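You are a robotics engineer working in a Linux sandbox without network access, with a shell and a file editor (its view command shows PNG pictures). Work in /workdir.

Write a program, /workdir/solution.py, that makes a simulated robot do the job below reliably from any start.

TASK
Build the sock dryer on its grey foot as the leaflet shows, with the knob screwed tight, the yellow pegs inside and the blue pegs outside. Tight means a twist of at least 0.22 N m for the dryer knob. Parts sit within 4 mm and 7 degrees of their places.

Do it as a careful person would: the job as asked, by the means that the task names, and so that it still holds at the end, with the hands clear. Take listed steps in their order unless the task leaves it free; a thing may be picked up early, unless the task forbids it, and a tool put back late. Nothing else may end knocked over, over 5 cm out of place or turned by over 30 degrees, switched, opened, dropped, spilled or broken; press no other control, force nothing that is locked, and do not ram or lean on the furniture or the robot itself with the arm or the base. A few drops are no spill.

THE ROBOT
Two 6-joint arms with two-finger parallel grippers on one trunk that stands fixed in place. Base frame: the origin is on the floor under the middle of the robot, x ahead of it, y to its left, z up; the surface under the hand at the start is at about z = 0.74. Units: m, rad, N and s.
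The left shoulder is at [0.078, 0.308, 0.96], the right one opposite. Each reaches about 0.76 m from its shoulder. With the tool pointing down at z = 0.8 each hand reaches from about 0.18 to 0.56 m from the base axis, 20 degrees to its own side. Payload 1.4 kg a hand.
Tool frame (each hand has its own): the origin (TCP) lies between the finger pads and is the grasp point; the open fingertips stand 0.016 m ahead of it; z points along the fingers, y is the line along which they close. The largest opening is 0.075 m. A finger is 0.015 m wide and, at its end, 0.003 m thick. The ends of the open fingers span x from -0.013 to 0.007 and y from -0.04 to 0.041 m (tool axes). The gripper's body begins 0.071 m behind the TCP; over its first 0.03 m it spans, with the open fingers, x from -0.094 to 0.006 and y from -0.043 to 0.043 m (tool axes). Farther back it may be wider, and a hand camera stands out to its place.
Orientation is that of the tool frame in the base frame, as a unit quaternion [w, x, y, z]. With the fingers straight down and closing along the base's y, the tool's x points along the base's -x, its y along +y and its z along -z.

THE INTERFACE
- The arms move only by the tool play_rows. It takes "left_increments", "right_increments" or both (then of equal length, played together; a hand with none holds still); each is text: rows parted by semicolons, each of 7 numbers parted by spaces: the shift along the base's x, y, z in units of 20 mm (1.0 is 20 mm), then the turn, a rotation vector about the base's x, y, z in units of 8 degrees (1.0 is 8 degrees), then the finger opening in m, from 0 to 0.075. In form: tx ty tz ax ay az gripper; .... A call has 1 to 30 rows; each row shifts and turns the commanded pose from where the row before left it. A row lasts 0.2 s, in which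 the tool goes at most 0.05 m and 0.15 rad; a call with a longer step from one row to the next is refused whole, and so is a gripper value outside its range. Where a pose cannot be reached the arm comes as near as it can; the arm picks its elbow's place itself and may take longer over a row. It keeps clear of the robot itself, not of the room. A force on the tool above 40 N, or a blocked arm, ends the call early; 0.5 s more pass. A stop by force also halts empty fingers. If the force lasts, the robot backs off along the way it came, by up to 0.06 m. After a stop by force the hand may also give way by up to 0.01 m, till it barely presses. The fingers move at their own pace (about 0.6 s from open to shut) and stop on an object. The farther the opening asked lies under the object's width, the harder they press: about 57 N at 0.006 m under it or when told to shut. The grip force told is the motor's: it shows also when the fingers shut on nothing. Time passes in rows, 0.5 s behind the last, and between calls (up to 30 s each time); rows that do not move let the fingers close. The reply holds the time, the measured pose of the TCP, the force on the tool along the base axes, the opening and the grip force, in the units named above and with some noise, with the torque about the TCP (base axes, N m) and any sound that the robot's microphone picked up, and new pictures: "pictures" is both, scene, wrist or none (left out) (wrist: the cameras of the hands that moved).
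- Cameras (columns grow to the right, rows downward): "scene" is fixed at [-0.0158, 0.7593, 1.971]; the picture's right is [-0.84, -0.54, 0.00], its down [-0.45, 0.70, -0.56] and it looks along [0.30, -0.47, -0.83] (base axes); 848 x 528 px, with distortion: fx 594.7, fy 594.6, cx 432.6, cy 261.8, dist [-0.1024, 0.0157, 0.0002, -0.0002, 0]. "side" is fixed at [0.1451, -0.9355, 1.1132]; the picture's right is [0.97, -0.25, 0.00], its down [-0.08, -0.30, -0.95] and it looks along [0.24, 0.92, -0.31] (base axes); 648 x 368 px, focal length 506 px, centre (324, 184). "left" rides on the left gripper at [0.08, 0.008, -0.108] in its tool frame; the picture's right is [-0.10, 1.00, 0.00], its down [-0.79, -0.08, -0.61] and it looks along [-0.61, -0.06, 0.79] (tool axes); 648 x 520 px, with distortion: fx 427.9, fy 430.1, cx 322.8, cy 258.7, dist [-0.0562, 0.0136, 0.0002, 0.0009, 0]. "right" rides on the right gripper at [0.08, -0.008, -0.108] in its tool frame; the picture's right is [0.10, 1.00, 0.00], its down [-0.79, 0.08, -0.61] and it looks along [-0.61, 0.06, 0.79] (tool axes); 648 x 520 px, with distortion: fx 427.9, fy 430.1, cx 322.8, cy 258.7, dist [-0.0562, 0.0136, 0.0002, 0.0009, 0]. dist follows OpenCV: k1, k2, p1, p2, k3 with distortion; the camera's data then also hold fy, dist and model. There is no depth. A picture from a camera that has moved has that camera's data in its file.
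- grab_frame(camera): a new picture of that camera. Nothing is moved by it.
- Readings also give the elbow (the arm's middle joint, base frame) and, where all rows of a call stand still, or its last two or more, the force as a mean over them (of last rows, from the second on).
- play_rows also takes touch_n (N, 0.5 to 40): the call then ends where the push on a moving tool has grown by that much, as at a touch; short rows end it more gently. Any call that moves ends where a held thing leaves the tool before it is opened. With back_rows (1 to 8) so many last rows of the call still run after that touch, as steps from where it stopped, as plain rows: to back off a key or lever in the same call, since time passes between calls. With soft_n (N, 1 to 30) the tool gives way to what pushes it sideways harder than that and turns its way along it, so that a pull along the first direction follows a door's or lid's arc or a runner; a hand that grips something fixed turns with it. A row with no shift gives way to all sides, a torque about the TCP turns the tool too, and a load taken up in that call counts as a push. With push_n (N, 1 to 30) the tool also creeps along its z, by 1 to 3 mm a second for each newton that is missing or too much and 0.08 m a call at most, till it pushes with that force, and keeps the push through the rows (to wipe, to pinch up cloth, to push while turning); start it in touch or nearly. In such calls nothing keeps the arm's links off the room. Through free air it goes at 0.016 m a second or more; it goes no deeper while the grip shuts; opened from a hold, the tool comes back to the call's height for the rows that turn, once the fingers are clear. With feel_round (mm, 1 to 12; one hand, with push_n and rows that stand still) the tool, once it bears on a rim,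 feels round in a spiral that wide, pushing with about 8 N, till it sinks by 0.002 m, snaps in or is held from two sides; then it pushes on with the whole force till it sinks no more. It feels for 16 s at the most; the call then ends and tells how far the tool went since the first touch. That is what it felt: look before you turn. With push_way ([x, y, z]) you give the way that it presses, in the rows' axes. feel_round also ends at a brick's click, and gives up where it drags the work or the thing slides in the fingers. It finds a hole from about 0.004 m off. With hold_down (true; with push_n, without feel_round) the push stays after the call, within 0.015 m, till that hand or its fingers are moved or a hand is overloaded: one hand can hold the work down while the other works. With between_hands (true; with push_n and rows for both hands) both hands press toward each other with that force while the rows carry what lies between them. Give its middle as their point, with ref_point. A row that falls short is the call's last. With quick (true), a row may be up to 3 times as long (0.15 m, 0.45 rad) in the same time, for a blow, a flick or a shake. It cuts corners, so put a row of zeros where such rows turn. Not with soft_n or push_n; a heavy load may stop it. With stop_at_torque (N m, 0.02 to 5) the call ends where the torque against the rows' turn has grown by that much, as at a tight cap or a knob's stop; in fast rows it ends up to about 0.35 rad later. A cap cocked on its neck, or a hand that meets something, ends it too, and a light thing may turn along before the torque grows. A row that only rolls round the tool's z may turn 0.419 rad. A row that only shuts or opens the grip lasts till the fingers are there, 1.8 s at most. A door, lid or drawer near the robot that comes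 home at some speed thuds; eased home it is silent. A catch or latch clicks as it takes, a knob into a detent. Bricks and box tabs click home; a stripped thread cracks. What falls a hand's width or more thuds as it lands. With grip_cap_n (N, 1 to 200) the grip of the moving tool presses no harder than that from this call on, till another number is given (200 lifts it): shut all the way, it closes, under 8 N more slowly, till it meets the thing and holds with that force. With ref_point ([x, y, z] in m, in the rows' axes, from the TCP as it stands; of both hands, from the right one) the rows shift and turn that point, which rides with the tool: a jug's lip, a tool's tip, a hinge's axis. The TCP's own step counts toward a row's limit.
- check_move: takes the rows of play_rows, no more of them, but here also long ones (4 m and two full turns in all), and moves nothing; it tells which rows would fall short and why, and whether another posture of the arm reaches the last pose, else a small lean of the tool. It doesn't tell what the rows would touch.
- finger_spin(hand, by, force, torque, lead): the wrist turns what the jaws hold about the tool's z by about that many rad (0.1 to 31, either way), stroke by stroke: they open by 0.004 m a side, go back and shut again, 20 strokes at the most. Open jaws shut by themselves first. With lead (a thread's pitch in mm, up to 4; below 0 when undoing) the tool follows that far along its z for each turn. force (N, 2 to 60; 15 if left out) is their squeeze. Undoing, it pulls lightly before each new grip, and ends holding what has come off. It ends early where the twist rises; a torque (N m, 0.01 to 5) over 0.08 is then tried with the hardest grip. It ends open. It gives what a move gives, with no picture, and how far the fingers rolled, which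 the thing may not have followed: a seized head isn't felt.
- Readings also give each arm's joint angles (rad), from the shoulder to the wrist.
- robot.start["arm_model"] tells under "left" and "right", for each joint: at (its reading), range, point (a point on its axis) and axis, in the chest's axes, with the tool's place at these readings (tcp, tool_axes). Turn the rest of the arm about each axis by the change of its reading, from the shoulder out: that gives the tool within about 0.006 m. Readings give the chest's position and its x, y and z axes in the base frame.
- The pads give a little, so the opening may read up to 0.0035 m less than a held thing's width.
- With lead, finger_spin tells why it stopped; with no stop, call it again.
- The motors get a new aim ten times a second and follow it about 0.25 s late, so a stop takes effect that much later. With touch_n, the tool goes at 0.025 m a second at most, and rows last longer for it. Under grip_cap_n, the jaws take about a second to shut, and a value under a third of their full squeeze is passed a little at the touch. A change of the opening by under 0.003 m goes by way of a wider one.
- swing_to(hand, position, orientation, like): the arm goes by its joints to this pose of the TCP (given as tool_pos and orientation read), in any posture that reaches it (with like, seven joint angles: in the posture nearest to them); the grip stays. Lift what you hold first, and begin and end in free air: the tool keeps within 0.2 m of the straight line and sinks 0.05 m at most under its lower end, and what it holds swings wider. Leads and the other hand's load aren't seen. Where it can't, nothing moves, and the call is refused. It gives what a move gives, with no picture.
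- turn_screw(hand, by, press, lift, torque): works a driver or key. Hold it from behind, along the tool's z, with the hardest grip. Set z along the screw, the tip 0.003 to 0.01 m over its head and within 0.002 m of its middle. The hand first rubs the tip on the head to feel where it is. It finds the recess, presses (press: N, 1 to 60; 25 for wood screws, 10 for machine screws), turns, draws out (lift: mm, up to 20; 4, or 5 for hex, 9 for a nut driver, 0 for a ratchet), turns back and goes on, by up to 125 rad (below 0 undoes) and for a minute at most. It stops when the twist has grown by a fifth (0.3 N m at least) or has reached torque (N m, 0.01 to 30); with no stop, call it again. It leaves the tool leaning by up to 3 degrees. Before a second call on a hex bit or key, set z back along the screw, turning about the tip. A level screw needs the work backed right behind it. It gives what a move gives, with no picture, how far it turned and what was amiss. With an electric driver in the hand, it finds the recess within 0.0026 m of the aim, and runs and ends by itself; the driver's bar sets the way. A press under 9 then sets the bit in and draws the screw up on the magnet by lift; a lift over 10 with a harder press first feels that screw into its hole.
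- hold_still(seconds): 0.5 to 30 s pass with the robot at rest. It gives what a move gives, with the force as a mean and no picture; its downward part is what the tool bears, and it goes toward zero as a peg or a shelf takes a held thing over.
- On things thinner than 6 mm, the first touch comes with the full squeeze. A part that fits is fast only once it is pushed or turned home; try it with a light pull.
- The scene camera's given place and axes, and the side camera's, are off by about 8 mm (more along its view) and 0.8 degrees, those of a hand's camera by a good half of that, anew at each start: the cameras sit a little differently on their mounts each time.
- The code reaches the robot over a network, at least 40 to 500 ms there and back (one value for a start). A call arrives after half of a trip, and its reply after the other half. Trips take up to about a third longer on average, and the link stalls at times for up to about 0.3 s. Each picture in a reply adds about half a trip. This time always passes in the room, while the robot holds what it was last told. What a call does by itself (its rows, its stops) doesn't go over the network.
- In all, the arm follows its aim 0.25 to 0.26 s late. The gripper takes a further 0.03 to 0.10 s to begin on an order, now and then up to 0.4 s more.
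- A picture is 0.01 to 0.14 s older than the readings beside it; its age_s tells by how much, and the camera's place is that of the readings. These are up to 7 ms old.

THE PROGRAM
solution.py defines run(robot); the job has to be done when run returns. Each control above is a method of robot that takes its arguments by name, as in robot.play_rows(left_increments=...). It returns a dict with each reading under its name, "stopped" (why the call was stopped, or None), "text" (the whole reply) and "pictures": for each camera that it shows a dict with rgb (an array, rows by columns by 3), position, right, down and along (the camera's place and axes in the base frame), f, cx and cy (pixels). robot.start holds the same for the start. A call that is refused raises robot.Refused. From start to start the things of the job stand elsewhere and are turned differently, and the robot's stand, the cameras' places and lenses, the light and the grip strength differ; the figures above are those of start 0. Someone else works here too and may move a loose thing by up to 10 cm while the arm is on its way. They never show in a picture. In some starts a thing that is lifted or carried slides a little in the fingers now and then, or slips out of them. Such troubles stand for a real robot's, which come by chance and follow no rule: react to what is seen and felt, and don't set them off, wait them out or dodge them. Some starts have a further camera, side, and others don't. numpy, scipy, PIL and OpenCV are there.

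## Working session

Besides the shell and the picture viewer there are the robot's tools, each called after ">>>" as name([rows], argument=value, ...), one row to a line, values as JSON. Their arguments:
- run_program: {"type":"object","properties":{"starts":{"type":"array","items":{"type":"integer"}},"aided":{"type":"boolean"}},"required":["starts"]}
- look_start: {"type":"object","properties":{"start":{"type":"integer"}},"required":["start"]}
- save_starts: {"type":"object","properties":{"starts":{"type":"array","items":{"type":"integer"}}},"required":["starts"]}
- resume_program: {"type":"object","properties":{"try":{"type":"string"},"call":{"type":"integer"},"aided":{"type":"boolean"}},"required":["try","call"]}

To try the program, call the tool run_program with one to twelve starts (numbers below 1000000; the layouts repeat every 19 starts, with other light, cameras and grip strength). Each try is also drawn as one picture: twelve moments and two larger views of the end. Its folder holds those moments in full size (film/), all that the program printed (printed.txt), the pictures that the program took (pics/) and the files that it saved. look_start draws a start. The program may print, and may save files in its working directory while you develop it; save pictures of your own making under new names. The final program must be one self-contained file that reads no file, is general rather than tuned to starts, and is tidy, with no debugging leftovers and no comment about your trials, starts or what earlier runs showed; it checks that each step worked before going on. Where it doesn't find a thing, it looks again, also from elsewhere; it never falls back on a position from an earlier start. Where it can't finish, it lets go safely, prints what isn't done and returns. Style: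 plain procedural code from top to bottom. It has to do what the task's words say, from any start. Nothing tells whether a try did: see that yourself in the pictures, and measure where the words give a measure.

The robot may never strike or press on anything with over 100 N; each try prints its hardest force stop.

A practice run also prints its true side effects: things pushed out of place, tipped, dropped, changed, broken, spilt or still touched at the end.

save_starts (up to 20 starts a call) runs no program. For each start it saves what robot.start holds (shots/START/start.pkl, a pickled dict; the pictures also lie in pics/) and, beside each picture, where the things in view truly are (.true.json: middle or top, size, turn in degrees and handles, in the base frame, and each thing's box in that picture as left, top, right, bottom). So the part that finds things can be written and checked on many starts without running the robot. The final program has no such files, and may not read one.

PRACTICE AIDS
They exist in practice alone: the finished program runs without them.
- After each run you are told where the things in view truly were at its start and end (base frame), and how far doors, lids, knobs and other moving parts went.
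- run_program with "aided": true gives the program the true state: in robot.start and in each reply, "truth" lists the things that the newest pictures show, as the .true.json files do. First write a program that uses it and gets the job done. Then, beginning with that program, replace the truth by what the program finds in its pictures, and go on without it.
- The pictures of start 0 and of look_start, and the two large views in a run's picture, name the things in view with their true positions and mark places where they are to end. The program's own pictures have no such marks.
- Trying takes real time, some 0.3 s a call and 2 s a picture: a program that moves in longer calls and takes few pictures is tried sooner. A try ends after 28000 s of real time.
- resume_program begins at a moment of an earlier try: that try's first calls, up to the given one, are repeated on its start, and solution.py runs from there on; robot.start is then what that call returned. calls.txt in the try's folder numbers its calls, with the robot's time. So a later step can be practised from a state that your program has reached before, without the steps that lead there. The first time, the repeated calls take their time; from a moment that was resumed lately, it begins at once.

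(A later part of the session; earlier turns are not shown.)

```bash
cd /workdir && cat src/70_handle.py
```

```text
# ---------------------------------------------------------------- taking things

IN_GRIP = [0.003, 0.0007, 0.003, 0.015, 0.1, 0.025]
SLID_IN_GRIP = [0.02, 0.0007, 0.02, 0.015, 0.7, 0.025]


def observe(pic, name, doubt=FINE, reach=0.008, guess=None):
    model, within = appearance(name)
    return track(pic, model, PARTS[name]['T'] if guess is None else guess, doubt, reach, within)


def look(hand):
    """A new picture; the things at rest in it refine the calibration."""
    pic = take_picture(hand)
    for name, part in PARTS.items():
        if part['mark'] and name != 'leaflet' and range_to(pic, middle_of(part)) < 0.45:
            model, within = appearance(name)
            if best_views([pic], model, part['T'], within):
                found = observe(pic, name)
                if found['score'] > 0.62 and found['count'] > 40 and found['strain'] < 2.5:
                    add_sighting(pic, part['mark'], found)
    calibrate(1)
    return place_camera(pic)


def locate(pic, name):
    """Where a loose thing lies, from a close picture. If it isn't there any more, it is searched for."""
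    part = PARTS[name]
    if part['on'] in FIXTURES:
        found = observe(pic, part['on'])
        if found['match'] > 0.45:
            set_pose(part['on'], found['T'])
        own = track(pic, HEADS.get(part['kind'], part['model']), part['T'], [0.001] * 3 + [0.015] * 3, 0.002, [name, part['on']])
        return own['T'] if own['match'] > 0.5 else part['T']
    guesses = [part['T'] @ turn(2, yaw * DEG) for yaw in ((0, 22, 45, 68) if name in ('foot', 'hub') else (0,))]
    doubt = FINE if part['mark'] else [0.006] * 3 + [0.1] * 3
    found = max((observe(pic, name, doubt, guess=T) for T in guesses), key=lambda f: f['count'])
    if found['score'] < 0.72 and not part['on']:
        rests = AS_LAID_OUT.get(part['kind'], []) + FALLEN.get(part['kind'], [])
        middle = middle_of(part)
        place = shift([*middle[:2], level_at(middle)]) @ turn(2, long_heading(name))
        _, T, fits = identify([pic], part['model'], place, rests, leave_out=[name])
        if T is not None and fits[0][1]['score'] > found['score'] + 0.08:
            found = fits[0][1]
            note(name, T, fits)
    if found['score'] < 0.45 and found['match'] < 0.7:
        lose(name)
        search([pic], STATE['lost_at'])
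        raise Trouble('the %s is not where it was' % name)
    return found['T']


def lose(name):
    STATE['lost_at'] = middle_of(PARTS[name])
    forget(name)


def level_at(point):
    """The height of the table there, or of the dish's floor."""
    dish = PARTS['dish']['T'] if 'dish' in PARTS else shift(UP)
    inside = 0.02 < norm((point - dish[:3, 3])[:2]) < 0.11 and point[2] > dish[2, 3]
    return dish[2, 3] + 0.0032 if inside else TABLE


def long_heading(name):
    axis = PARTS[name]['T'][:3, 0 if PARTS[name]['kind'] in ('arm', 'hub', 'foot', 'knob', 'dish') else 2]
    return np.arctan2(axis[1], axis[0])


def close_on(hand, name, at, grip, width, awkward=False):
    """Goes from the standoff to the pose 'at', shuts the fingers and checks that they have the thing."""
    H = HANDS[hand]
    stopped = slide_to(hand, at @ shift(-UP * 0.016))
    settle(hand, at @ shift(-UP * 0.016), 1.5 * MM, tries=2)
    stopped = stopped or slide_to(hand, at, 0.008, free=False)
    if not stopped and norm((tool(hand) - at)[:3, 3]) < 0.006:
        settle(hand, at, 1.1 * MM, tries=3)
        off = twist(inv(at) @ tool(hand))
        fingers(hand, 0)
        if -0.004 < H['width'] - width < 0.0025 or awkward and 0.007 < H['width'] < 0.022:
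            H.update(holds=name, held_width=H['width'], grasp=inv(grip @ delta(off * [1, 0, 1, 0, 1, 0])))
            part = PARTS[name]
            if part['state'] == 'loose':
                part['homes'] = [(part['on'], part['T'], 'loose')]
            part.update(state='held', on=None, mark=None)
            take_reading(hand, H['motors'])
            return
    relax(hand, width + 2 * FINGER_GAP)
    slide_to(hand, tool(hand) @ shift(-UP * STANDOFF))
    raise Trouble('could not grip the ' + name)


def set_opening(hand, opening):
    if abs(HANDS[hand]['opening'] - opening) > 0.001:
        fingers(hand, opening)


def take(hand, name, number):
    """Grips a thing at rest with the grip of that number."""
    part, table = PARTS[name], grips(PARTS[name]['kind'])
    grip, width = table['pose'][number], table['width'][number]
    planned = part['T']
    if HANDS[hand]['opening'] > width + 2 * FINGER_GAP:
        set_opening(hand, width + 2 * FINGER_GAP)
    travel(hand, planned @ grip @ shift(-UP * STANDOFF))
    set_opening(hand, width + 2 * FINGER_GAP)
    T = locate(look(hand), name)
    moved = error_about(middle_of(part), T, planned)
    if norm(moved[:3]) > 0.008 or norm(moved[3:]) > 9 * DEG:
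        if part['on'] is None:
            note(name, T, [])
        raise Trouble('the %s lies otherwise than thought' % name)
    set_pose(name, T)
    try:
        close_on(hand, name, T @ grip, grip, width, table['cost'][number] >= AWKWARD)
    except Trouble:
        part['failed'] = part['failed'] + 0.5 * (np.abs(table['pose'] - grip).max((1, 2)) < 0.2)
        raise


def take_up(hand, name, number):
    lift = lift_for(name)
    take(hand, name, number)
    slide_to(hand, shift(UP * lift) @ tool(hand), 0.008, free=False)
    if grips(PARTS[name]['kind'])['cost'][number] < AWKWARD:
        see_held(take_picture(hand))


def see_held(pic):
    """Measures how the thing sits in the fingers; it may have slid or swung in them."""
    H = HANDS[pic['hand']]
    name, pad = H['holds'], pic['tool'] @ shift(UP * 0.008)
    model, guess = PARTS[name]['model'], pic['tool'] @ H['grasp']
    covers = covers_for(pic, carry(guess, model['middle']), model['size'], [name], 0)
    found = NO_FIT
    for swings, reach, doubt in (([0], 8, IN_GRIP), (np.arange(-45, 46, 5), 50, SLID_IN_GRIP)):
        starts = scan(pic, model, [pad @ turn(1, swing * DEG) @ inv(pad) @ guess for swing in swings], reach, covers)
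        fits = [fit(pic, model, guess, pad, doubt, covers, start, (8, 6, 4, 3, 2, 2)) for _, start in starts[:3]]
        found = max([found] + fits, key=lambda f: (f['score'] + f['match']) * min(f['count'], 60) - 6 * (reach > 8 and f is not found))
        if found['match'] > 0.72:
            break
    if found['match'] < 0.4:
        raise Trouble('cannot see the %s in the fingers' % name)
    H['grasp'] = inv(pic['tool']) @ found['T']
    PARTS[name]['T'] = found['T']
    return found


def let_go(hand, state, on=None, back=0.035):
    """Opens the fingers a little and draws them back."""
    H = HANDS[hand]
    relax(hand)
    PARTS[H['holds']].update(state=state, on=on)
    H['holds'] = None
    fingers(hand, H['held_width'] + 0.0095)
    slide_to(hand, tool(hand) @ shift(-UP * back), 0.01)


def hand_over(giver, goals):
    """Passes the held thing to the other hand, which grips it so that it can fit it."""
    H, taker = HANDS[giver], OTHER[giver]
    name = H['holds']
    table = grips(PARTS[name]['kind'])
    takes, costs = takers(taker, name, goals)
    _, number, T = plan_meeting(name, giver, inv(H['grasp']), H['held_width'], takes, costs, 8) if len(takes) else (0, None, None)
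    if number is None:
        raise Trouble('no way to hand the %s over' % name)
    grip, width = table['pose'][number], table['width'][number]
    travel(giver, T @ inv(H['grasp']))
    if HANDS[taker]['opening'] > width + 2 * FINGER_GAP:
        set_opening(taker, width + 2 * FINGER_GAP)
    see_held(take_picture(giver))
    travel(taker, PARTS[name]['T'] @ grip @ shift(-UP * STANDOFF))
    set_opening(taker, width + 2 * FINGER_GAP)
    found = observe(take_picture(taker), name, [0.004] * 3 + [0.025] * 3, 0.012)
    if found['match'] < 0.5:
        raise Trouble('the %s hand cannot see the %s' % (taker, name))
    close_on(taker, name, found['T'] @ grip, grip, width)
    H['holds'] = None
    fingers(giver, H['held_width'] + 2 * FINGER_GAP)
    slide_to(giver, tool(giver) @ shift(-UP * STANDOFF))
    see_held(take_picture(taker))
    return taker


# ---------------------------------------------------------------- fitting things

FIRST_DOUBT = np.diag(np.array([0.005, 0.005, 0.003, 0.015, 0.015, 0.06]) ** 2)
DRIFT = np.diag(np.repeat([0.0005, 0.003], 3) ** 2)


def spread_at(found, spread, point):
    """The uncertainty of a fit, as shift and turn about the point in base axes."""
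    R, arm = found['axes'][:3, :3], point - found['axes'][:3, 3]
    move = np.block([[R, np.cross(R.T, arm).T], [0 * R, R]])
    return move @ spread @ move.T


def tip_of(name):
    return carry(PARTS[name]['T'], FITS[PARTS[name]['kind']][1])


def align(hand, on, pic):
    """Corrects the pose of the thing 'on' relative to the held one; tells whether the picture shows both."""
    name = HANDS[hand]['holds']
    held = see_held(pic) if pic['hand'] == hand else observe(pic, name, [0.004] * 3 + [0.015] * 3, 0.01)
    if held['match'] < 0.5:
        return False
    change, tip = held['T'] @ inv(PARTS[name]['T']), tip_of(name)
    aim = observe(pic, on, [0.005, 0.005, 0.002, 0.02, 0.02, 0.06], 0.009, change @ PARTS[on]['T'])
    print('    align', pic['hand'][0], '%d %d n%d' % (held['match'] * 100, aim['match'] * 100, aim['count']), end=' ')  # DEBUG
    if aim['match'] < 0.55 or aim['count'] < 18:
        return False
    sight = unit(tip - pic['T'][:3, 3])
    noise = np.diag(np.repeat([0.15 * MM, 0.006], 3) ** 2)
    noise[:3, :3] += np.outer(sight, sight) * (1.5 * MM) ** 2
    noise += spread_at(held, held['spread'], tip) + spread_at(aim, np.linalg.inv(aim['information']), tip)
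    doubt = STATE['doubt'] + DRIFT
    gain = doubt @ np.linalg.inv(doubt + noise)
    step = gain @ error_about(tip, inv(change) @ aim['unbiased'], PARTS[on]['T'])
    print((step * [1e3, 1e3, 1e3, 57, 57, 57]).round(1))  # DEBUG
    set_pose(on, shift(tip) @ delta(step) @ shift(-tip) @ PARTS[on]['T'])
    STATE.update(doubt=doubt - gain @ doubt, last_sight=unit(sight * [1, 1, 0]))
    return True


def watch(hand, on, mouth):
    """A picture of the place where the held thing goes in, by the other hand and from a new side."""
    name = HANDS[hand]['holds']
    points = np.vstack([carry(PARTS[n]['T'], PARTS[n]['model']['edges'][:, :3]) for n in (name, on)])
    points = points[np.argsort(norm(points - mouth))[:160:2]]
    return picture_of(points, 0.16, 0.28, [name, on],
                      liking=lambda sight: -np.abs(sight @ STATE['last_sight']) - 1.5 * np.abs(sight[:, 2] + 0.6))


def press(hand, goals, force=0.0, step=0.003):
    """Aims the soft arm through poses that may lie inside what it meets, and bears down on its load with that force."""
    path = np.vstack([straight(hand, b, a, step)[1:] for a, b in zip([tool(hand), *goals], goals)])
    if slack(path).min() < -0.02:
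        raise Trouble('out of reach')
    path = path + lead_for(hand, -UP * force, tip_of(HANDS[hand]['holds']))
    return follow({hand: [*path, path[-1]]}, free=False)


def choose_place(hand):
    """The free place that the hand can best reach with its present grip, or None."""
    H = HANDS[hand]
    kind, grip = PARTS[H['holds']]['kind'], inv(H['grasp'])
    table = grips(kind)
    if not np.isfinite(table['placing'][np.abs(table['pose'] - grip)[:, :3].dot([1, 1, 1, 20]).sum(1).argmin()]):
        return None
    costs = placing_costs(hand, H['holds'], grip[None], np.array([H['held_width']]), np.zeros(1), goals_for(kind), least=-0.001)[0]
    return places_for(kind)[costs.argmin()] if np.isfinite(costs.min()) else None


def over_place(hand, on, seat, height, x=0.0, y=0.0, tilt=0.0):
    """The tool's pose when the held thing is this far from its place, and tilted about its tip."""
    H = HANDS[hand]
    tip = np.array(FITS[PARTS[H['holds']]['kind']][1])
    return PARTS[on]['T'] @ seat @ shift(tip + [x, y, height]) @ turn(0, tilt) @ shift(-tip) @ inv(H['grasp'])


def off_place(name, on, seat):
    """How far a thing's tip is from its place, in the place's axes."""
    return carry(inv(PARTS[on]['T'] @ seat), tip_of(name)) - FITS[PARTS[name]['kind']][1]


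def line_up(hand, on, seat, thorough):
    """Looks at the held thing and its place; the other hand looks too if the holder can't see both, or if asked."""
    depth, tip, _ = FITS[PARTS[HANDS[hand]['holds']]['kind']]
    seen = align(hand, on, take_picture(hand))
    for _ in range(2):
        if thorough or not seen:
            thorough = False
            seen = align(hand, on, watch(hand, on, carry(PARTS[on]['T'] @ seat, UP * depth + tip))) or seen
    return seen


def peck(hand, on, seat, attempt):
    """Lowers the held thing onto its place. Later attempts aim a little aside; a blunt peg goes in edge first."""
    H = HANDS[hand]
    kind = PARTS[H['holds']]['kind']
    depth, tip, _ = FITS[kind]
    x, y = 0.0004 * max(attempt - 1, 0) * turn(2, 2.4 * attempt)[:2, 0]
    steps = [(depth + 0.003, x, y, 0), (max(depth - 0.011, 0), x, y, 0)]
    if kind in HEADS and attempt:
        s = (-1) ** attempt
        steps = [(depth + 0.003, 0, s * 0.004, s * 0.16), (depth - 0.005, 0, s * 0.004, s * 0.16), (depth - 0.005, 0, -s * 0.008, s * 0.16),
                 (depth - 0.008, 0, -s * 0.004, 0), (depth - 0.012, 0, 0, 0)]
    poses = [over_place(hand, on, seat, *step) for step in steps]
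    settle(hand, poses[0], 0.55 * MM + 0.003 * norm(carry(H['grasp'], tip)), carry(H['grasp'], tip), 5)
    before = off_place(H['holds'], on, seat)  # DEBUG
    press(hand, poses[1:])
    print('  peck', H['holds'], hand[0], attempt, (before / MM).round(1), (off_place(H['holds'], on, seat) / MM).round(1))  # DEBUG
    return off_place(H['holds'], on, seat)[2] < depth - 0.005


def push_home(hand, on, seat):
    """Pushes a thing that has entered its place straight down, harder each time it sticks."""
    name = HANDS[hand]['holds']
    force, stride = 0, 0.06
    for _ in range(12):
        before = off_place(name, on, seat)[2]
        press(hand, [over_place(hand, on, seat, max(before - stride, -0.004))], force, 0.004)
        height = off_place(name, on, seat)[2]
        print('  push', force, (off_place(name, on, seat) / MM).round(1), STATE['reply'][hand + '_ft_force'])  # DEBUG
        stuck = before - height < 0.0015
        if force and (height < 0.001 or stuck and height < 0.0025) or stuck and force >= 12:
            break
        force, stride = force + 3 * (stuck or not force), 0.007
    relax(hand)


def put_in(hand, on, seat):
    """Brings the held thing over its place, lines it up by sight and lowers it till it is home."""
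    name = HANDS[hand]['holds']
    depth, tip, _ = FITS[PARTS[name]['kind']]
    mouth = carry(seat, UP * depth + tip)
    set_pose(on, shift(carry(PARTS[on]['T'], mouth)) @ turn(2, heading(PARTS[on]['T'])) @ shift(-mouth))
    PARTS[name]['homes'][1:] = [(on, PARTS[on]['T'] @ seat, 'fitted')]
    STATE.update(doubt=FIRST_DOUBT, last_sight=np.zeros(3))
    travel(hand, over_place(hand, on, seat, depth + HOVER))
    if not line_up(hand, on, seat, False):
        find_dryer()
        raise Trouble('the place of the %s is not where it was' % name)
    for attempt in range(8):
        slide_to(hand, over_place(hand, on, seat, depth + 0.005), 0.006)
        line_up(hand, on, seat, attempt % 3 == 2)
        entered = peck(hand, on, seat, attempt)
        if name == 'knob':
            if catch_thread(hand, on, seat):
                return
        elif entered:
            set_pose(on, shift((PARTS[on]['T'] @ seat)[:3, :3] @ (off_place(name, on, seat) * [0.7, 0.7, 0])) @ PARTS[on]['T'])
            for _ in range(2):
                push_home(hand, on, seat)
                align(hand, on, take_picture(hand))
                print('  home', (off_place(name, on, seat) / MM).round(1))  # DEBUG
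                if off_place(name, on, seat)[2] < 0.0028:
                    return
        slide_to(hand, shift(UP * (depth + 0.004 - off_place(name, on, seat)[2])) @ tool(hand), 0.006, free=False)
    raise Trouble('the %s does not go in' % name)


def seen_offset(pic, name):
    """How far the picture puts a fitted thing's tip from its place, or None if it doesn't show both."""
    part = PARTS[name]
    under = observe(pic, part['on'], [0.004] * 3 + [0.02, 0.02, 0.05])
    if under['match'] < 0.55 or under['count'] < 18:
        return None
    place = under['T'] @ part['seat']
    found = observe(pic, name, [0.0007, 0.0007, 0.006, 0.02, 0.02, 0.04], 0.006, place)
    print('    check', name, '%d %d' % (under['match'] * 100, found['match'] * 100), (error_about(place[:3, 3], found['T'], place) * [1e3, 1e3, 1e3, 57, 57, 57]).round(1))  # DEBUG
    return carry(inv(place), found['T'][:3, 3]) if found['match'] > 0.5 else UP


def find_dryer():
    """Finds the dryer anew by its uppermost parts, first where it was and then round about."""
    root = 'hub' if fitted('hub') else 'post' if fitted('post') else 'foot'
    names = [root] + [name for name, part in PARTS.items() if part['state'] == 'fitted' and part['on'] == root]
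    model = joined(PARTS[root]['model'], [(PARTS[name]['model'], PARTS[name]['seat']) for name in names[1:]])
    before = shift(PARTS[root]['T'][:3, 3]) @ turn(2, heading(PARTS[root]['T']))
    rests = turn(2, np.arange(-42, 45, 6) * DEG)
    for far in (0.3, 0.4):
        pic = picture_of(carry(before, model['edges'][::6, :3]), far - 0.08, far, names)
        for away in [np.zeros(3), *(0.06 * turns(8)[:, :3, 0] if far > 0.35 else [])]:
            support, T, fits = identify([pic], model, shift(away) @ before, rests, away.any(), names)
            if support > 0.5:
                print('  dryer', '%d' % (support * 100), (error_about(before[:3, 3], fits[0][1]['T'], before) * [1e3, 1e3, 1e3, 57, 57, 57]).round(1))  # DEBUG
                if norm((T - before)[:2, 3]) > 0.008 or root == 'foot':
                    note('foot', T @ inv(before) @ PARTS['foot']['T'], [])
                set_pose(root, T)
                for name in names[1:]:
                    set_pose(name, T @ PARTS[name]['seat'])
                return
    raise Trouble('cannot see the dryer')


# ---------------------------------------------------------------- the knob

TIGHT = 0.45   # as the motors read it: the 0.22 N m that is asked for, the joints' own friction and a reserve


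def round_the_stud(hand, axis, grip, angles, height):
    """Joint angles with which the leaning hand goes clockwise round the stud."""
    return joints_for(hand, axis @ shift(UP * height) @ turn(2, -np.asarray(angles)) @ grip)


def catch_thread(hand, on, seat):
    """Gives the knob its first stroke; tells whether it then sits on the stud."""
    H = HANDS[hand]
    follow({hand: round_the_stud(hand, PARTS[on]['T'] @ seat, inv(H['grasp']), np.linspace(0, STROKE, 24)[[*range(1, 24), 23]], 0)}, free=False)
    relax(hand)
    STATE['doubt'] = FIRST_DOUBT
    seen = line_up(hand, on, seat, False)
    off = off_place('knob', on, seat)
    print('  thread', (off / MM).round(1))  # DEBUG
    return seen and norm(off[:2]) < 0.002 and off[2] < 0.011


def twist_on_knob(hand, axis):
    """The twist against turning clockwise that the motors read."""
    reply = STATE['reply']
    return (reply[hand + '_torque'] + np.cross(tool(hand)[:3, 3] - axis[:3, 3], reply[hand + '_ft_force'])) @ axis[:3, 2]


def lean_on_knob(hand, axis, grip):
    """Leads the soft wrist farther and farther round till the twist is reached; gives the twist."""
    for lead in np.arange(0.06, 0.21, 0.02):
        turned = -heading(inv(axis) @ tool(hand) @ inv(grip))
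        follow({hand: round_the_stud(hand, axis, grip, [turned + lead] * 3, -0.002)}, free=False)
        print('  lead %.2f %.1f %.2f' % (lead, turned / DEG, twist_on_knob(hand, axis)), STATE['reply'][hand + '_torque'], STATE['reply'][hand + '_ft_force'])  # DEBUG
        if twist_on_knob(hand, axis) > TIGHT:
            break
    return twist_on_knob(hand, axis)


def tighten():
    """Turns the knob down stroke by stroke till it holds the twist."""
    table, knob = grips('knob'), PARTS['knob']
    some = np.nonzero(np.isfinite(table['placing']))[0]
    costs = {hand: placing_costs(hand, 'knob', table['pose'][some], table['width'][some] + 0.006, (table['cost'] + table['placing'])[some],
                                 [knob['T']])[:, 0] for hand in SIDE}
    hand = min(SIDE, key=lambda h: costs[h].min() + 0.5 * parked(h))
    if not np.isfinite(costs[hand].min()):
        raise Trouble('cannot reach the knob')
    grip, opening = table['pose'][some[costs[hand].argmin()]], table['width'][0] + 0.014
    set_opening(hand, opening)
    travel(hand, knob['T'] @ grip @ shift(-UP * STANDOFF))
    found = observe(take_picture(hand), 'hub', [0.004] * 3 + [0.015, 0.015, 0.06])
    if found['match'] < 0.5:
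        find_dryer()
        raise Trouble('cannot see the hub')
    set_pose('hub', shift(found['T'][:3, 3]) @ turn(2, heading(found['T'])))
    axis, twists = knob['T'], [0]
    slide_to(hand, axis @ shift(UP * 0.003) @ grip, free=False)
    for _ in range(30):
        fingers(hand, 0)
        if HANDS[hand]['width'] < 0.033:
            lose('knob')
            raise Trouble('the knob has left the stud')
        path = round_the_stud(hand, axis, grip, np.linspace(0, STROKE, 22)[[*range(1, 22), 21]], -0.003)
        if follow({hand: path}, free=False, stop_at_torque=0.3):
            twists.append(lean_on_knob(hand, axis, grip))
        turned = -heading(inv(axis) @ tool(hand) @ inv(grip))
        print('  stroke %d %.2f' % (turned / DEG, twist_on_knob(hand, axis)), ((inv(axis) @ tool(hand) @ inv(grip))[:3, 3] / MM).round(1), HANDS[hand]['width'])  # DEBUG
        relax(hand, opening)
        if twists[-1] > TIGHT or sum(twist > 0.75 * TIGHT for twist in twists) >= 3:
            break
        follow({hand: paced(hand, round_the_stud(hand, axis, grip, np.linspace(turned, 0, 12), 0.002))})
    slide_to(hand, tool(hand) @ shift(-UP * STANDOFF))
    off = seen_offset(take_picture(hand), 'knob')
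    find_dryer()
    if max(twists) < 0.75 * TIGHT or off is not None and 0.003 < off[2] < 0.02:
        raise Trouble('the knob is not tight yet')
    knob['twist'] = max(twists)
```

```bash
cd /workdir && cat src/80_job.py x_dev.py
```

```text
# ---------------------------------------------------------------- making room

BEST_SITE = np.array([0.295, 0.025])
DRYER_ROOM = make_model(TEAL, [MODELS['dish']['edges'][:, :14]], [(0, 0, 119, 0, 18, 33), (0, 0, 70, 0, 0, 18), (0, 0, 12, 0, 33, 232)])
DRYER_BLOCKS = np.vstack([DRYER_ROOM['blocks'], np.array([0, 0, 121, 0, 215, 225]) * MM])
SMALL = ('arm', 'hub', 'knob')


def way_gap(name, sites):
    """For each site, the gap between a thing and the foot on its way there, and between it and the dish there."""
    foot, part = PARTS['foot']['T'][:3, 3], PARTS[name]
    ways = shift(foot + np.linspace(0, 1, 9)[:, None, None] * (sites - foot))
    gaps = gap_to(load_balls('foot', ways), part['model'], part['T'])
    balls = stuffing(DRYER_ROOM)
    return np.where(gaps[1:].min(0) < gaps[0] - 0.001, gaps[1:].min(0), 0.05), gap_to((sites[:, None] + balls[:, :3], balls[:, 3]), part['model'], part['T'])


def choose_site():
    """Where the dryer is built: both hands must reach its top, and the dish needs room."""
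    sites = np.mgrid[0.29:0.4:0.01, -0.04:0.14:0.01, TABLE:TABLE + 0.5].reshape(3, -1).T
    costs = norm((sites[:, :2] - BEST_SITE) * [60, 30])
    for name, part in PARTS.items():
        if name != 'foot' and part['on'] is None:
            way, room = way_gap(name, sites)
            if part['kind'] in SMALL:
                costs += 0.5 * ((way < 0.012) | (room < 0.022))
            else:
                costs += 400 * np.maximum(0.012 - way, 0) + (name != 'dish') * 400 * np.maximum(0.014 - room, 0)
    return sites[costs.argmin()]


def with_dryer(site):
    return np.vstack([ROOM, DRYER_BLOCKS + [site[0], site[1], 0, 0, TABLE, TABLE]])


def within_reach(name, room):
    costs = grips(PARTS[name]['kind'])['firm']
    return any((np.isfinite(taking_costs(hand, name, PARTS[name]['T'], costs, room=room))).sum() > 3 for hand in SIDE)


def free_spots(name, pose, turning):
    """Poses like this one on free spots of the table, well clear of the dryer and of the foot's way; the best first."""
    part, site, random = PARTS[name], STATE['site'], STATE['random']
    centres, radii = load_balls(name, pose)
    places = random.uniform([0.26, -0.48, 0], [0.55, 0.5, 0], (900, 3)) + UP * (TABLE - (centres[:, 2] - radii).min())
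    spots = shift(places) @ turn(2, random.normal(0, turning, len(places))) @ shift(carry(pose, part['model']['middle']) * [-1, -1, 0]) @ pose
    balls = load_balls(name, spots)
    gap = np.min([clearance(balls, [name], ROOM[1:]), gap_to(balls, DRYER_ROOM, shift(site))] +
                 [gap_to(balls, MODELS['foot'], shift(p)) for p in np.linspace(PARTS['foot']['T'][:3, 3], site, 5)], 0)
    liking = 4 * norm((places - middle_of(part))[:, :2]) + 3 * np.maximum(places[:, 0] - 0.42, 0) + 60 * (0.05 - gap) + 9 * (gap < 0.02)
    return spots[np.argsort(liking)[:min((gap > 0.02).sum(), 50)]]


def move_aside(name):
    """Lays a small part on a free spot."""
    part, table = PARTS[name], grips(PARTS[name]['kind'])
    spots = free_spots(name, part['T'], 1.2)
    best = (np.inf, None, None, None)
    for hand in SIDE:
        costs = taking_costs(hand, name, part['T'], table['cost'] + part['failed'])
        for rank, spot in enumerate(spots):
            if costs.min() + 0.03 * rank < best[0]:
                total = taking_costs(hand, name, spot, costs, 60, with_dryer(STATE['site'])) + 0.03 * rank
                best = min(best, (total.min(), hand, total.argmin(), spot), key=lambda b: b[0])
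    _, hand, number, spot = best
    if hand is None:
        raise Trouble('no way to move the ' + name)
    print('aside', name, hand, '%.1f' % _)  # DEBUG
    take_up(hand, name, number)
    set_down(hand, spot)


def set_down(hand, spot):
    H = HANDS[hand]
    name = H['holds']
    travel(hand, shift(UP * 0.035) @ spot @ inv(H['grasp']))
    slide_to(hand, shift(UP * 0.006) @ spot @ inv(H['grasp']))
    press(hand, [shift(-UP * 0.003) @ spot @ inv(H['grasp'])])
    let_go(hand, 'loose', back=STANDOFF)
    PARTS[name].update(failed=0, misses=0)
    note(name, spot, [])
    note(name, locate(take_picture(hand), name), [])


def put_away(hand):
    """Lays down what a hand holds: in a pose in which it rests, or else as it is held."""
    H = HANDS[hand]
    part = PARTS[H['holds']]
    rests = (AS_LAID_OUT.get(part['kind'], []) + FALLEN.get(part['kind'], []))[::4]
    for poses in (rests, [part['T']]):
        spots = np.array([T for on, T, _ in part['homes'] if on is None] + [T for pose in poses for T in free_spots(H['holds'], pose, 3)] + [EYE])
        at = spots @ inv(H['grasp'])
        costs = stance_costs(hand, np.stack([at, at @ shift(-UP * STANDOFF), shift(UP * 0.04) @ at], 1), np.full(len(at), H['held_width'] + 0.01),
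                             4 * norm(spots[:, :3, 3] - part['T'][:3, 3]), [H['holds']])
        if np.isfinite(costs.min()):
            return set_down(hand, spots[costs.argmin()])
    raise Trouble('no place to lay the %s down' % H['holds'])


def slide_foot(site):
    """The foot is too heavy to lift; it is drawn over the table by its boss, and turned square to the robot."""
    table, start = grips('foot'), PARTS['foot']['T']
    goal = shift(site) @ turn(2, heading(start) - wrap(heading(start), np.pi / 2))
    best = (np.inf, None, None)
    for hand in SIDE:
        costs = table['cost'] + table['placing'] + 0.2 * (hand == 'right') + PARTS['foot']['failed']
        for share in (0, 0.5, 1):
            costs = taking_costs(hand, 'foot', blend(start, goal, share), costs, 600)
        best = min(best, (costs.min(), hand, costs.argmin()), key=lambda b: b[0])
    _, hand, number = best
    if hand is None:
        raise Trouble('cannot reach the foot')
    take(hand, 'foot', number)
    target = goal @ inv(HANDS[hand]['grasp'])
    if gap_to_other_hand(hand, gripper_balls(target, OPEN)) < 0.045:
        park(OTHER[hand])
    upright, lead = tool(hand), lead_for(hand, UP * 6.0, middle_of(PARTS['foot']))
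    for _ in range(40):
        now = error_about(upright[:3, 3], tool(hand), upright) * [1, 1, 0, 0, 0, 1]
        miss = error_about(upright[:3, 3], target, upright) * [1, 1, 0, 0, 0, 1] - now
        if norm(miss[:3]) < 0.0055 and abs(miss[5]) < 3 * DEG or norm(STATE['reply'][hand + '_ft_force']) > 26:
            break
        share = min(1, 0.016 / (norm(miss[:3]) + 1e-9), 0.2 / (abs(miss[5]) + 1e-9))
        step = shift(upright[:3, 3]) @ delta(now + share * miss) @ shift(-upright[:3, 3]) @ upright
        aims = np.linspace(HANDS[hand]['q'], joints_for(hand, step), 4)[[1, 2, 3, 3]] + lead
        if send({hand: links(hand, aims)[3]}):
            break
        lead = aims[-1] - HANDS[hand]['q']
    let_go(hand, 'loose', back=STANDOFF)
    T = PARTS['foot']['T']
    note('foot', shift([*T[:2, 3], TABLE]) @ turn(2, heading(T)), [])
    set_opening(hand, OPEN)
    set_pose('foot', locate(look(hand), 'foot'))


def make_room():
    """One move toward a clear site with the foot on it."""
    if holder():
        return put_away(holder())
    if missing():
        search([])
    if 'foot' not in PARTS:
        raise Trouble('cannot find the foot')
    site, foot = STATE.setdefault('site', choose_site()), PARTS['foot']['T']
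    placed = norm(foot[:3, 3] - site) < 0.012 and abs(wrap(heading(foot), np.pi / 2)) < 7 * DEG
    small = [name for name, part in PARTS.items() if part['kind'] in SMALL]
    for name in small:
        way, room = way_gap(name, (foot[:3, 3] if placed else site)[None])
        if way[0] < 0.012 or room[0] < (0.012 if placed else 0.022):
            return move_aside(name)
    if not placed:
        return slide_foot(site)
    for name in small:
        if not PARTS[name].get('reach_checked'):
            PARTS[name]['reach_checked'] = True
            if not within_reach(name, with_dryer(site)) and within_reach(name, ROOM):
                return move_aside(name)
    STATE['room_made'] = True


# ---------------------------------------------------------------- the job

ORDER = ('dish', 'post', 'hub', 'arm', 'knob', 'yellow', 'blue')


def holder():
    return next((hand for hand in SIDE if HANDS[hand]['holds']), None)


def fetch(kind):
    """Takes up the part of this kind that is easiest to fit."""
    loose = [name for name in names_of(kind) if PARTS[name]['state'] == 'loose']
    if not loose:
        search([])
        raise Trouble('no %s at hand' % kind)
    goals = goals_for(kind)
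    cost, hand, number, _, name = min([(*plan_direct(name, goals), name) for name in loose], key=lambda p: p[0])
    for other in loose if cost > 3.5 else []:
        cost, hand, number, name = min((cost, hand, number, name), (*plan_hand_over(other, goals), other), key=lambda p: p[0])
        if np.isfinite(cost):
            break
    if hand is None:
        return move_aside(loose[STATE['random'].integers(len(loose))])
    print('take', name, hand, '%.1f' % cost)  # DEBUG
    take_up(hand, name, number)


def check_seat(pic, name):
    """Makes sure by sight that a part which has been let go sits in its place."""
    part = PARTS[name]
    off = seen_offset(pic, name)
    if off is None or norm(off) > 0.003:
        points = np.vstack([carry(PARTS[n]['T'], PARTS[n]['model']['edges'][::5, :3]) for n in (name, part['on'])])
        far = 0.4 if name in ('dish', 'post', 'hub') else 0.3
        again = seen_offset(picture_of(points, far - 0.1, far, [name, part['on']], liking=lambda sight: -np.abs(sight[:, 2] + 0.65)), name)
        off = again if off is None or again is not None and norm(again) < norm(off) else off
    if off is not None and norm(off) > 0.1:
        lose(name)
        raise Trouble('the %s is not in its place' % name)
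    if off is not None and off[2] > (0.012 if name == 'knob' else 0.0035):
        part.update(state='loose', T=part['T'] @ shift(off))
        raise Trouble('the %s is not home' % name)


def fit_one(kind):
    """Fits one more part of this kind, going on from whatever a hand holds."""
    if holder() and PARTS[HANDS[holder()]['holds']]['kind'] != kind:
        return put_away(holder())
    if not holder():
        return fetch(kind)
    hand = holder()
    place = choose_place(hand)
    if place is None:
        hand = hand_over(hand, goals_for(kind))
        place = choose_place(hand)
    if place is None:
        raise Trouble('cannot reach the place of the ' + kind)
    on, seat = place
    name = HANDS[hand]['holds']
    put_in(hand, on, seat)
    PARTS[name]['seat'] = seat
    let_go(hand, 'fitted', on)
    set_pose(name, PARTS[on]['T'] @ seat)
    check_seat(take_picture(hand), name)


def back_off(hand):
    """Draws a hand out of a tight place: a held thing goes up, empty fingers open a little and go back."""
    H = HANDS[hand]
    if not H['holds'] and H['opening'] == 0 and H['width'] > 0.004:
        relax(hand, H['width'] + 0.01)
    for _ in range(3):
        if clearance(present_balls(hand, H['q'])) < 0.006:
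            ways = [shift(UP * 0.025) @ tool(hand)] + [tool(hand) @ shift(-UP * 0.03)] * (not H['holds'])
            slide_to(hand, max(ways, key=lambda T: clearance(gripper_balls(T, H['width']))), 0.008, free=False)


def look_for(name, part):
    """Looks for a part that has left the fingers, first in the holes that it came from or was going to."""
    for on, T, state in part['homes']:
        if on in PARTS and norm(carry(T, part['model']['middle']) - STATE['lost_at']) < 0.09:
            pic = picture_of(carry(T, part['model']['edges'][::3, :3]), 0.2, 0.32, [on])
            found = track(pic, part['model'], T, [0.004] * 3 + [0.03] * 3, 0.01)
            if found['score'] > 0.55 and found['count'] > 15:
                add_part(name, part['kind'], found['T'], on)
                return
    search([], STATE['lost_at'])


def recover(troubles):
    """After a trouble: the hands back off, what is lost is looked for, and a grip that keeps failing is given up."""
    slipped = [(H['holds'], PARTS[H['holds']]) for hand, H in HANDS.items() if has_slipped(hand)]
    for name, _ in slipped:
        HANDS[holder()]['holds'] = None
        lose(name)
    for hand in SIDE:
        back_off(hand)
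    for name, part in slipped:
        look_for(name, part)
    if 'lost_at' in STATE and missing() and not slipped:
        search([], STATE.pop('lost_at'))
    for hand in free_hands() if troubles > 1 else []:
        park(hand)
    if holder() and troubles % 4 == 0:
        put_away(holder())


def next_step():
    """The first step of the leaflet that is still open: its name, the function that works on it and its arguments."""
    if not STATE.get('room_made'):
        return 'the foot', make_room
    for kind in ORDER:
        if kind == 'yellow' and 'twist' not in PARTS['knob']:
            return 'tightening the knob', tighten
        if len(fitted(kind)) < WANTED[kind]:
            return '%s %d' % (kind, len(fitted(kind)) + 1), fit_one, kind
    return None


def build():
    """Works on the open steps in their order; gives up when one of them keeps failing."""
    rounds, troubles, troubled = {}, {}, False
    while next_step() or troubled:
        name, work, *arguments = next_step() or ('the end', None)
        rounds[name] = rounds.get(name, 0) + 1
        if rounds[name] > 30:
            raise Trouble('gave up on ' + name)
        try:
            if troubled:
                troubles[name] = troubles.get(name, 0) + 1
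                recover(troubles[name])
            else:
                work(*arguments)
            troubled = False
        except Trouble as trouble:
            print('trying again:', trouble)
            troubled = True
import pickle,time,os,traceback,builtins
RESUME=None
STOP=None
MAXCALLS=1100
VERBOSE=False
np.set_printoptions(precision=1,suppress=True,linewidth=200)
_TXT=open('texts.txt','w',buffering=1);_LOG=open('log.txt','w',buffering=1);_N=[0];_P=[0];_CUR={}
def print(*a,end='\n'):
    builtins.print(*a,end=end,file=_LOG)
def say(*a): builtins.print(*a);print(*a)
class _Robot:
    def __init__(s,r): s.r=r;s.start=r.start;s.Refused=r.Refused
    def __getattr__(s,k):
        def f(**kw):
            _N[0]+=1;_CUR['n']=_CUR.get('n',0)+1
            if _CUR['n']>MAXCALLS: raise SystemExit('too many calls')
            r=getattr(s.r,k)(**kw)
            builtins.print(_N[0],k,{a:(b.count(';')+1 if 'incr' in a else b) for a,b in kw.items()},r.get('text','')[:1500].replace('\n',' | '),file=_TXT)
            if 'out of reach' in r.get('text',''): print('  [%d %s]'%(_N[0],r['text'].split('out of reach')[1].split('\n')[0][36:]))
            if r.get('stopped'): print('  [%d stopped: %s]'%(_N[0],r['stopped']))
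            for key in r:
                if 'sound' in key and r[key]: print('  [%d %s]'%(_N[0],r[key]))
            if r.get('truth'): _CUR['truth']=r['truth']
            return r
        return f
def _overlay():
    p=_CUR.pop('pic',None)
    if p is None: return
    im=cv2.resize((255*(p['rgb'][...,::-1]/255.)**0.75).astype(np.uint8),None,fx=2,fy=2,interpolation=cv2.INTER_CUBIC);t=''
    for key,(uv,cr,sc) in p.pop('drawn',{}).items():
        t+=' %s%d'%(key,sc*100)
        for u,c in zip(uv,cr): cv2.circle(im,tuple((((u+.5)*2-.5)*16).astype(int)),16,(0,200,255) if c else (0,0,255),-1,cv2.LINE_AA,4)
    im=im[::-1,::-1].copy();cv2.putText(im,'%d'%p['n']+t,(4,30),0,1,(0,255,255),2);cv2.imwrite('o%04d.jpg'%p['n'],im,[1,88])
_take=take_picture;_fit=fit;_OPEN=[]
def take_picture(hand,pic=None):
    while len(_OPEN)>1: _CUR['pic']=_OPEN.pop(0);_overlay()
    p=_take(hand,pic);p['n']=_N[0];_OPEN.append(p);_P[0]+=1
    return p
def fit(pic,model,guess,axes,doubt,covers,start=None,spans=(6,4,3,2,2)):
    f=_fit(pic,model,guess,axes,doubt,covers,start,spans)
    if f['count'] and any(pic is p for p in _OPEN):
        key=next((k for k,m in list(MODELS.items())+list(HEADS.items()) if np.array_equal(m['blocks'],model['blocks'])),'f')[:3]+('' if len(model['blocks'])!=2 or model['colour']!=PLAIN else '%d'%(carry(guess,model['middle'])[:2].sum()*25%10))
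        _,_,uv,_,cr=outline(pic,model,f['T'],covers);pic.setdefault('drawn',{})[key]=(uv,cr,f['match'])
    return f
def checkpoint(k):
    S={a:b for a,b in STATE.items() if a not in('robot','aligned','reply')};H={h:dict(v,lens={a:b for a,b in v['lens'].items() if a not in('layers','drawn')}) for h,v in HANDS.items()}
    pickle.dump((k,_N[0],S,H,{n:dict(p,model=None) for n,p in PARTS.items()}),open('cp%d.pkl'%_N[0],'wb'));print('== step',k,'call',_N[0],'pics',_P[0],'cpu %.0f'%time.process_time())
def restore(robot,f):
    k,_N[0],S,H,A=pickle.load(open(f,'rb'));STATE.update(S,robot=robot);HANDS.update(H);PARTS.update({n:dict(p,model=MODELS[p['kind']]) for n,p in A.items()});take_reply(robot.start) if 'left_tool_pos' in robot.start else 0;return k
_next=next_step
def next_step():
    s=_next();k=s[0] if s else 'end'
    if k!=_CUR.get('step'): _CUR['step']=k;checkpoint(k)
    if k==STOP: raise SystemExit('stop')
    return s
def run(robot):
    robot=_Robot(robot)
    try:
        if RESUME: restore(robot,RESUME)
        else:
            set_up(robot);survey(robot)
        build()
        for h in SIDE: park(h)
    except BaseException as e:
        print(traceback.format_exc());say('ended:',repr(e)[:200])
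    say('step',_CUR.get('step'),'calls',_N[0],'cpu %.0f'%time.process_time())
    while _OPEN: _CUR['pic']=_OPEN.pop(0);_overlay()
```

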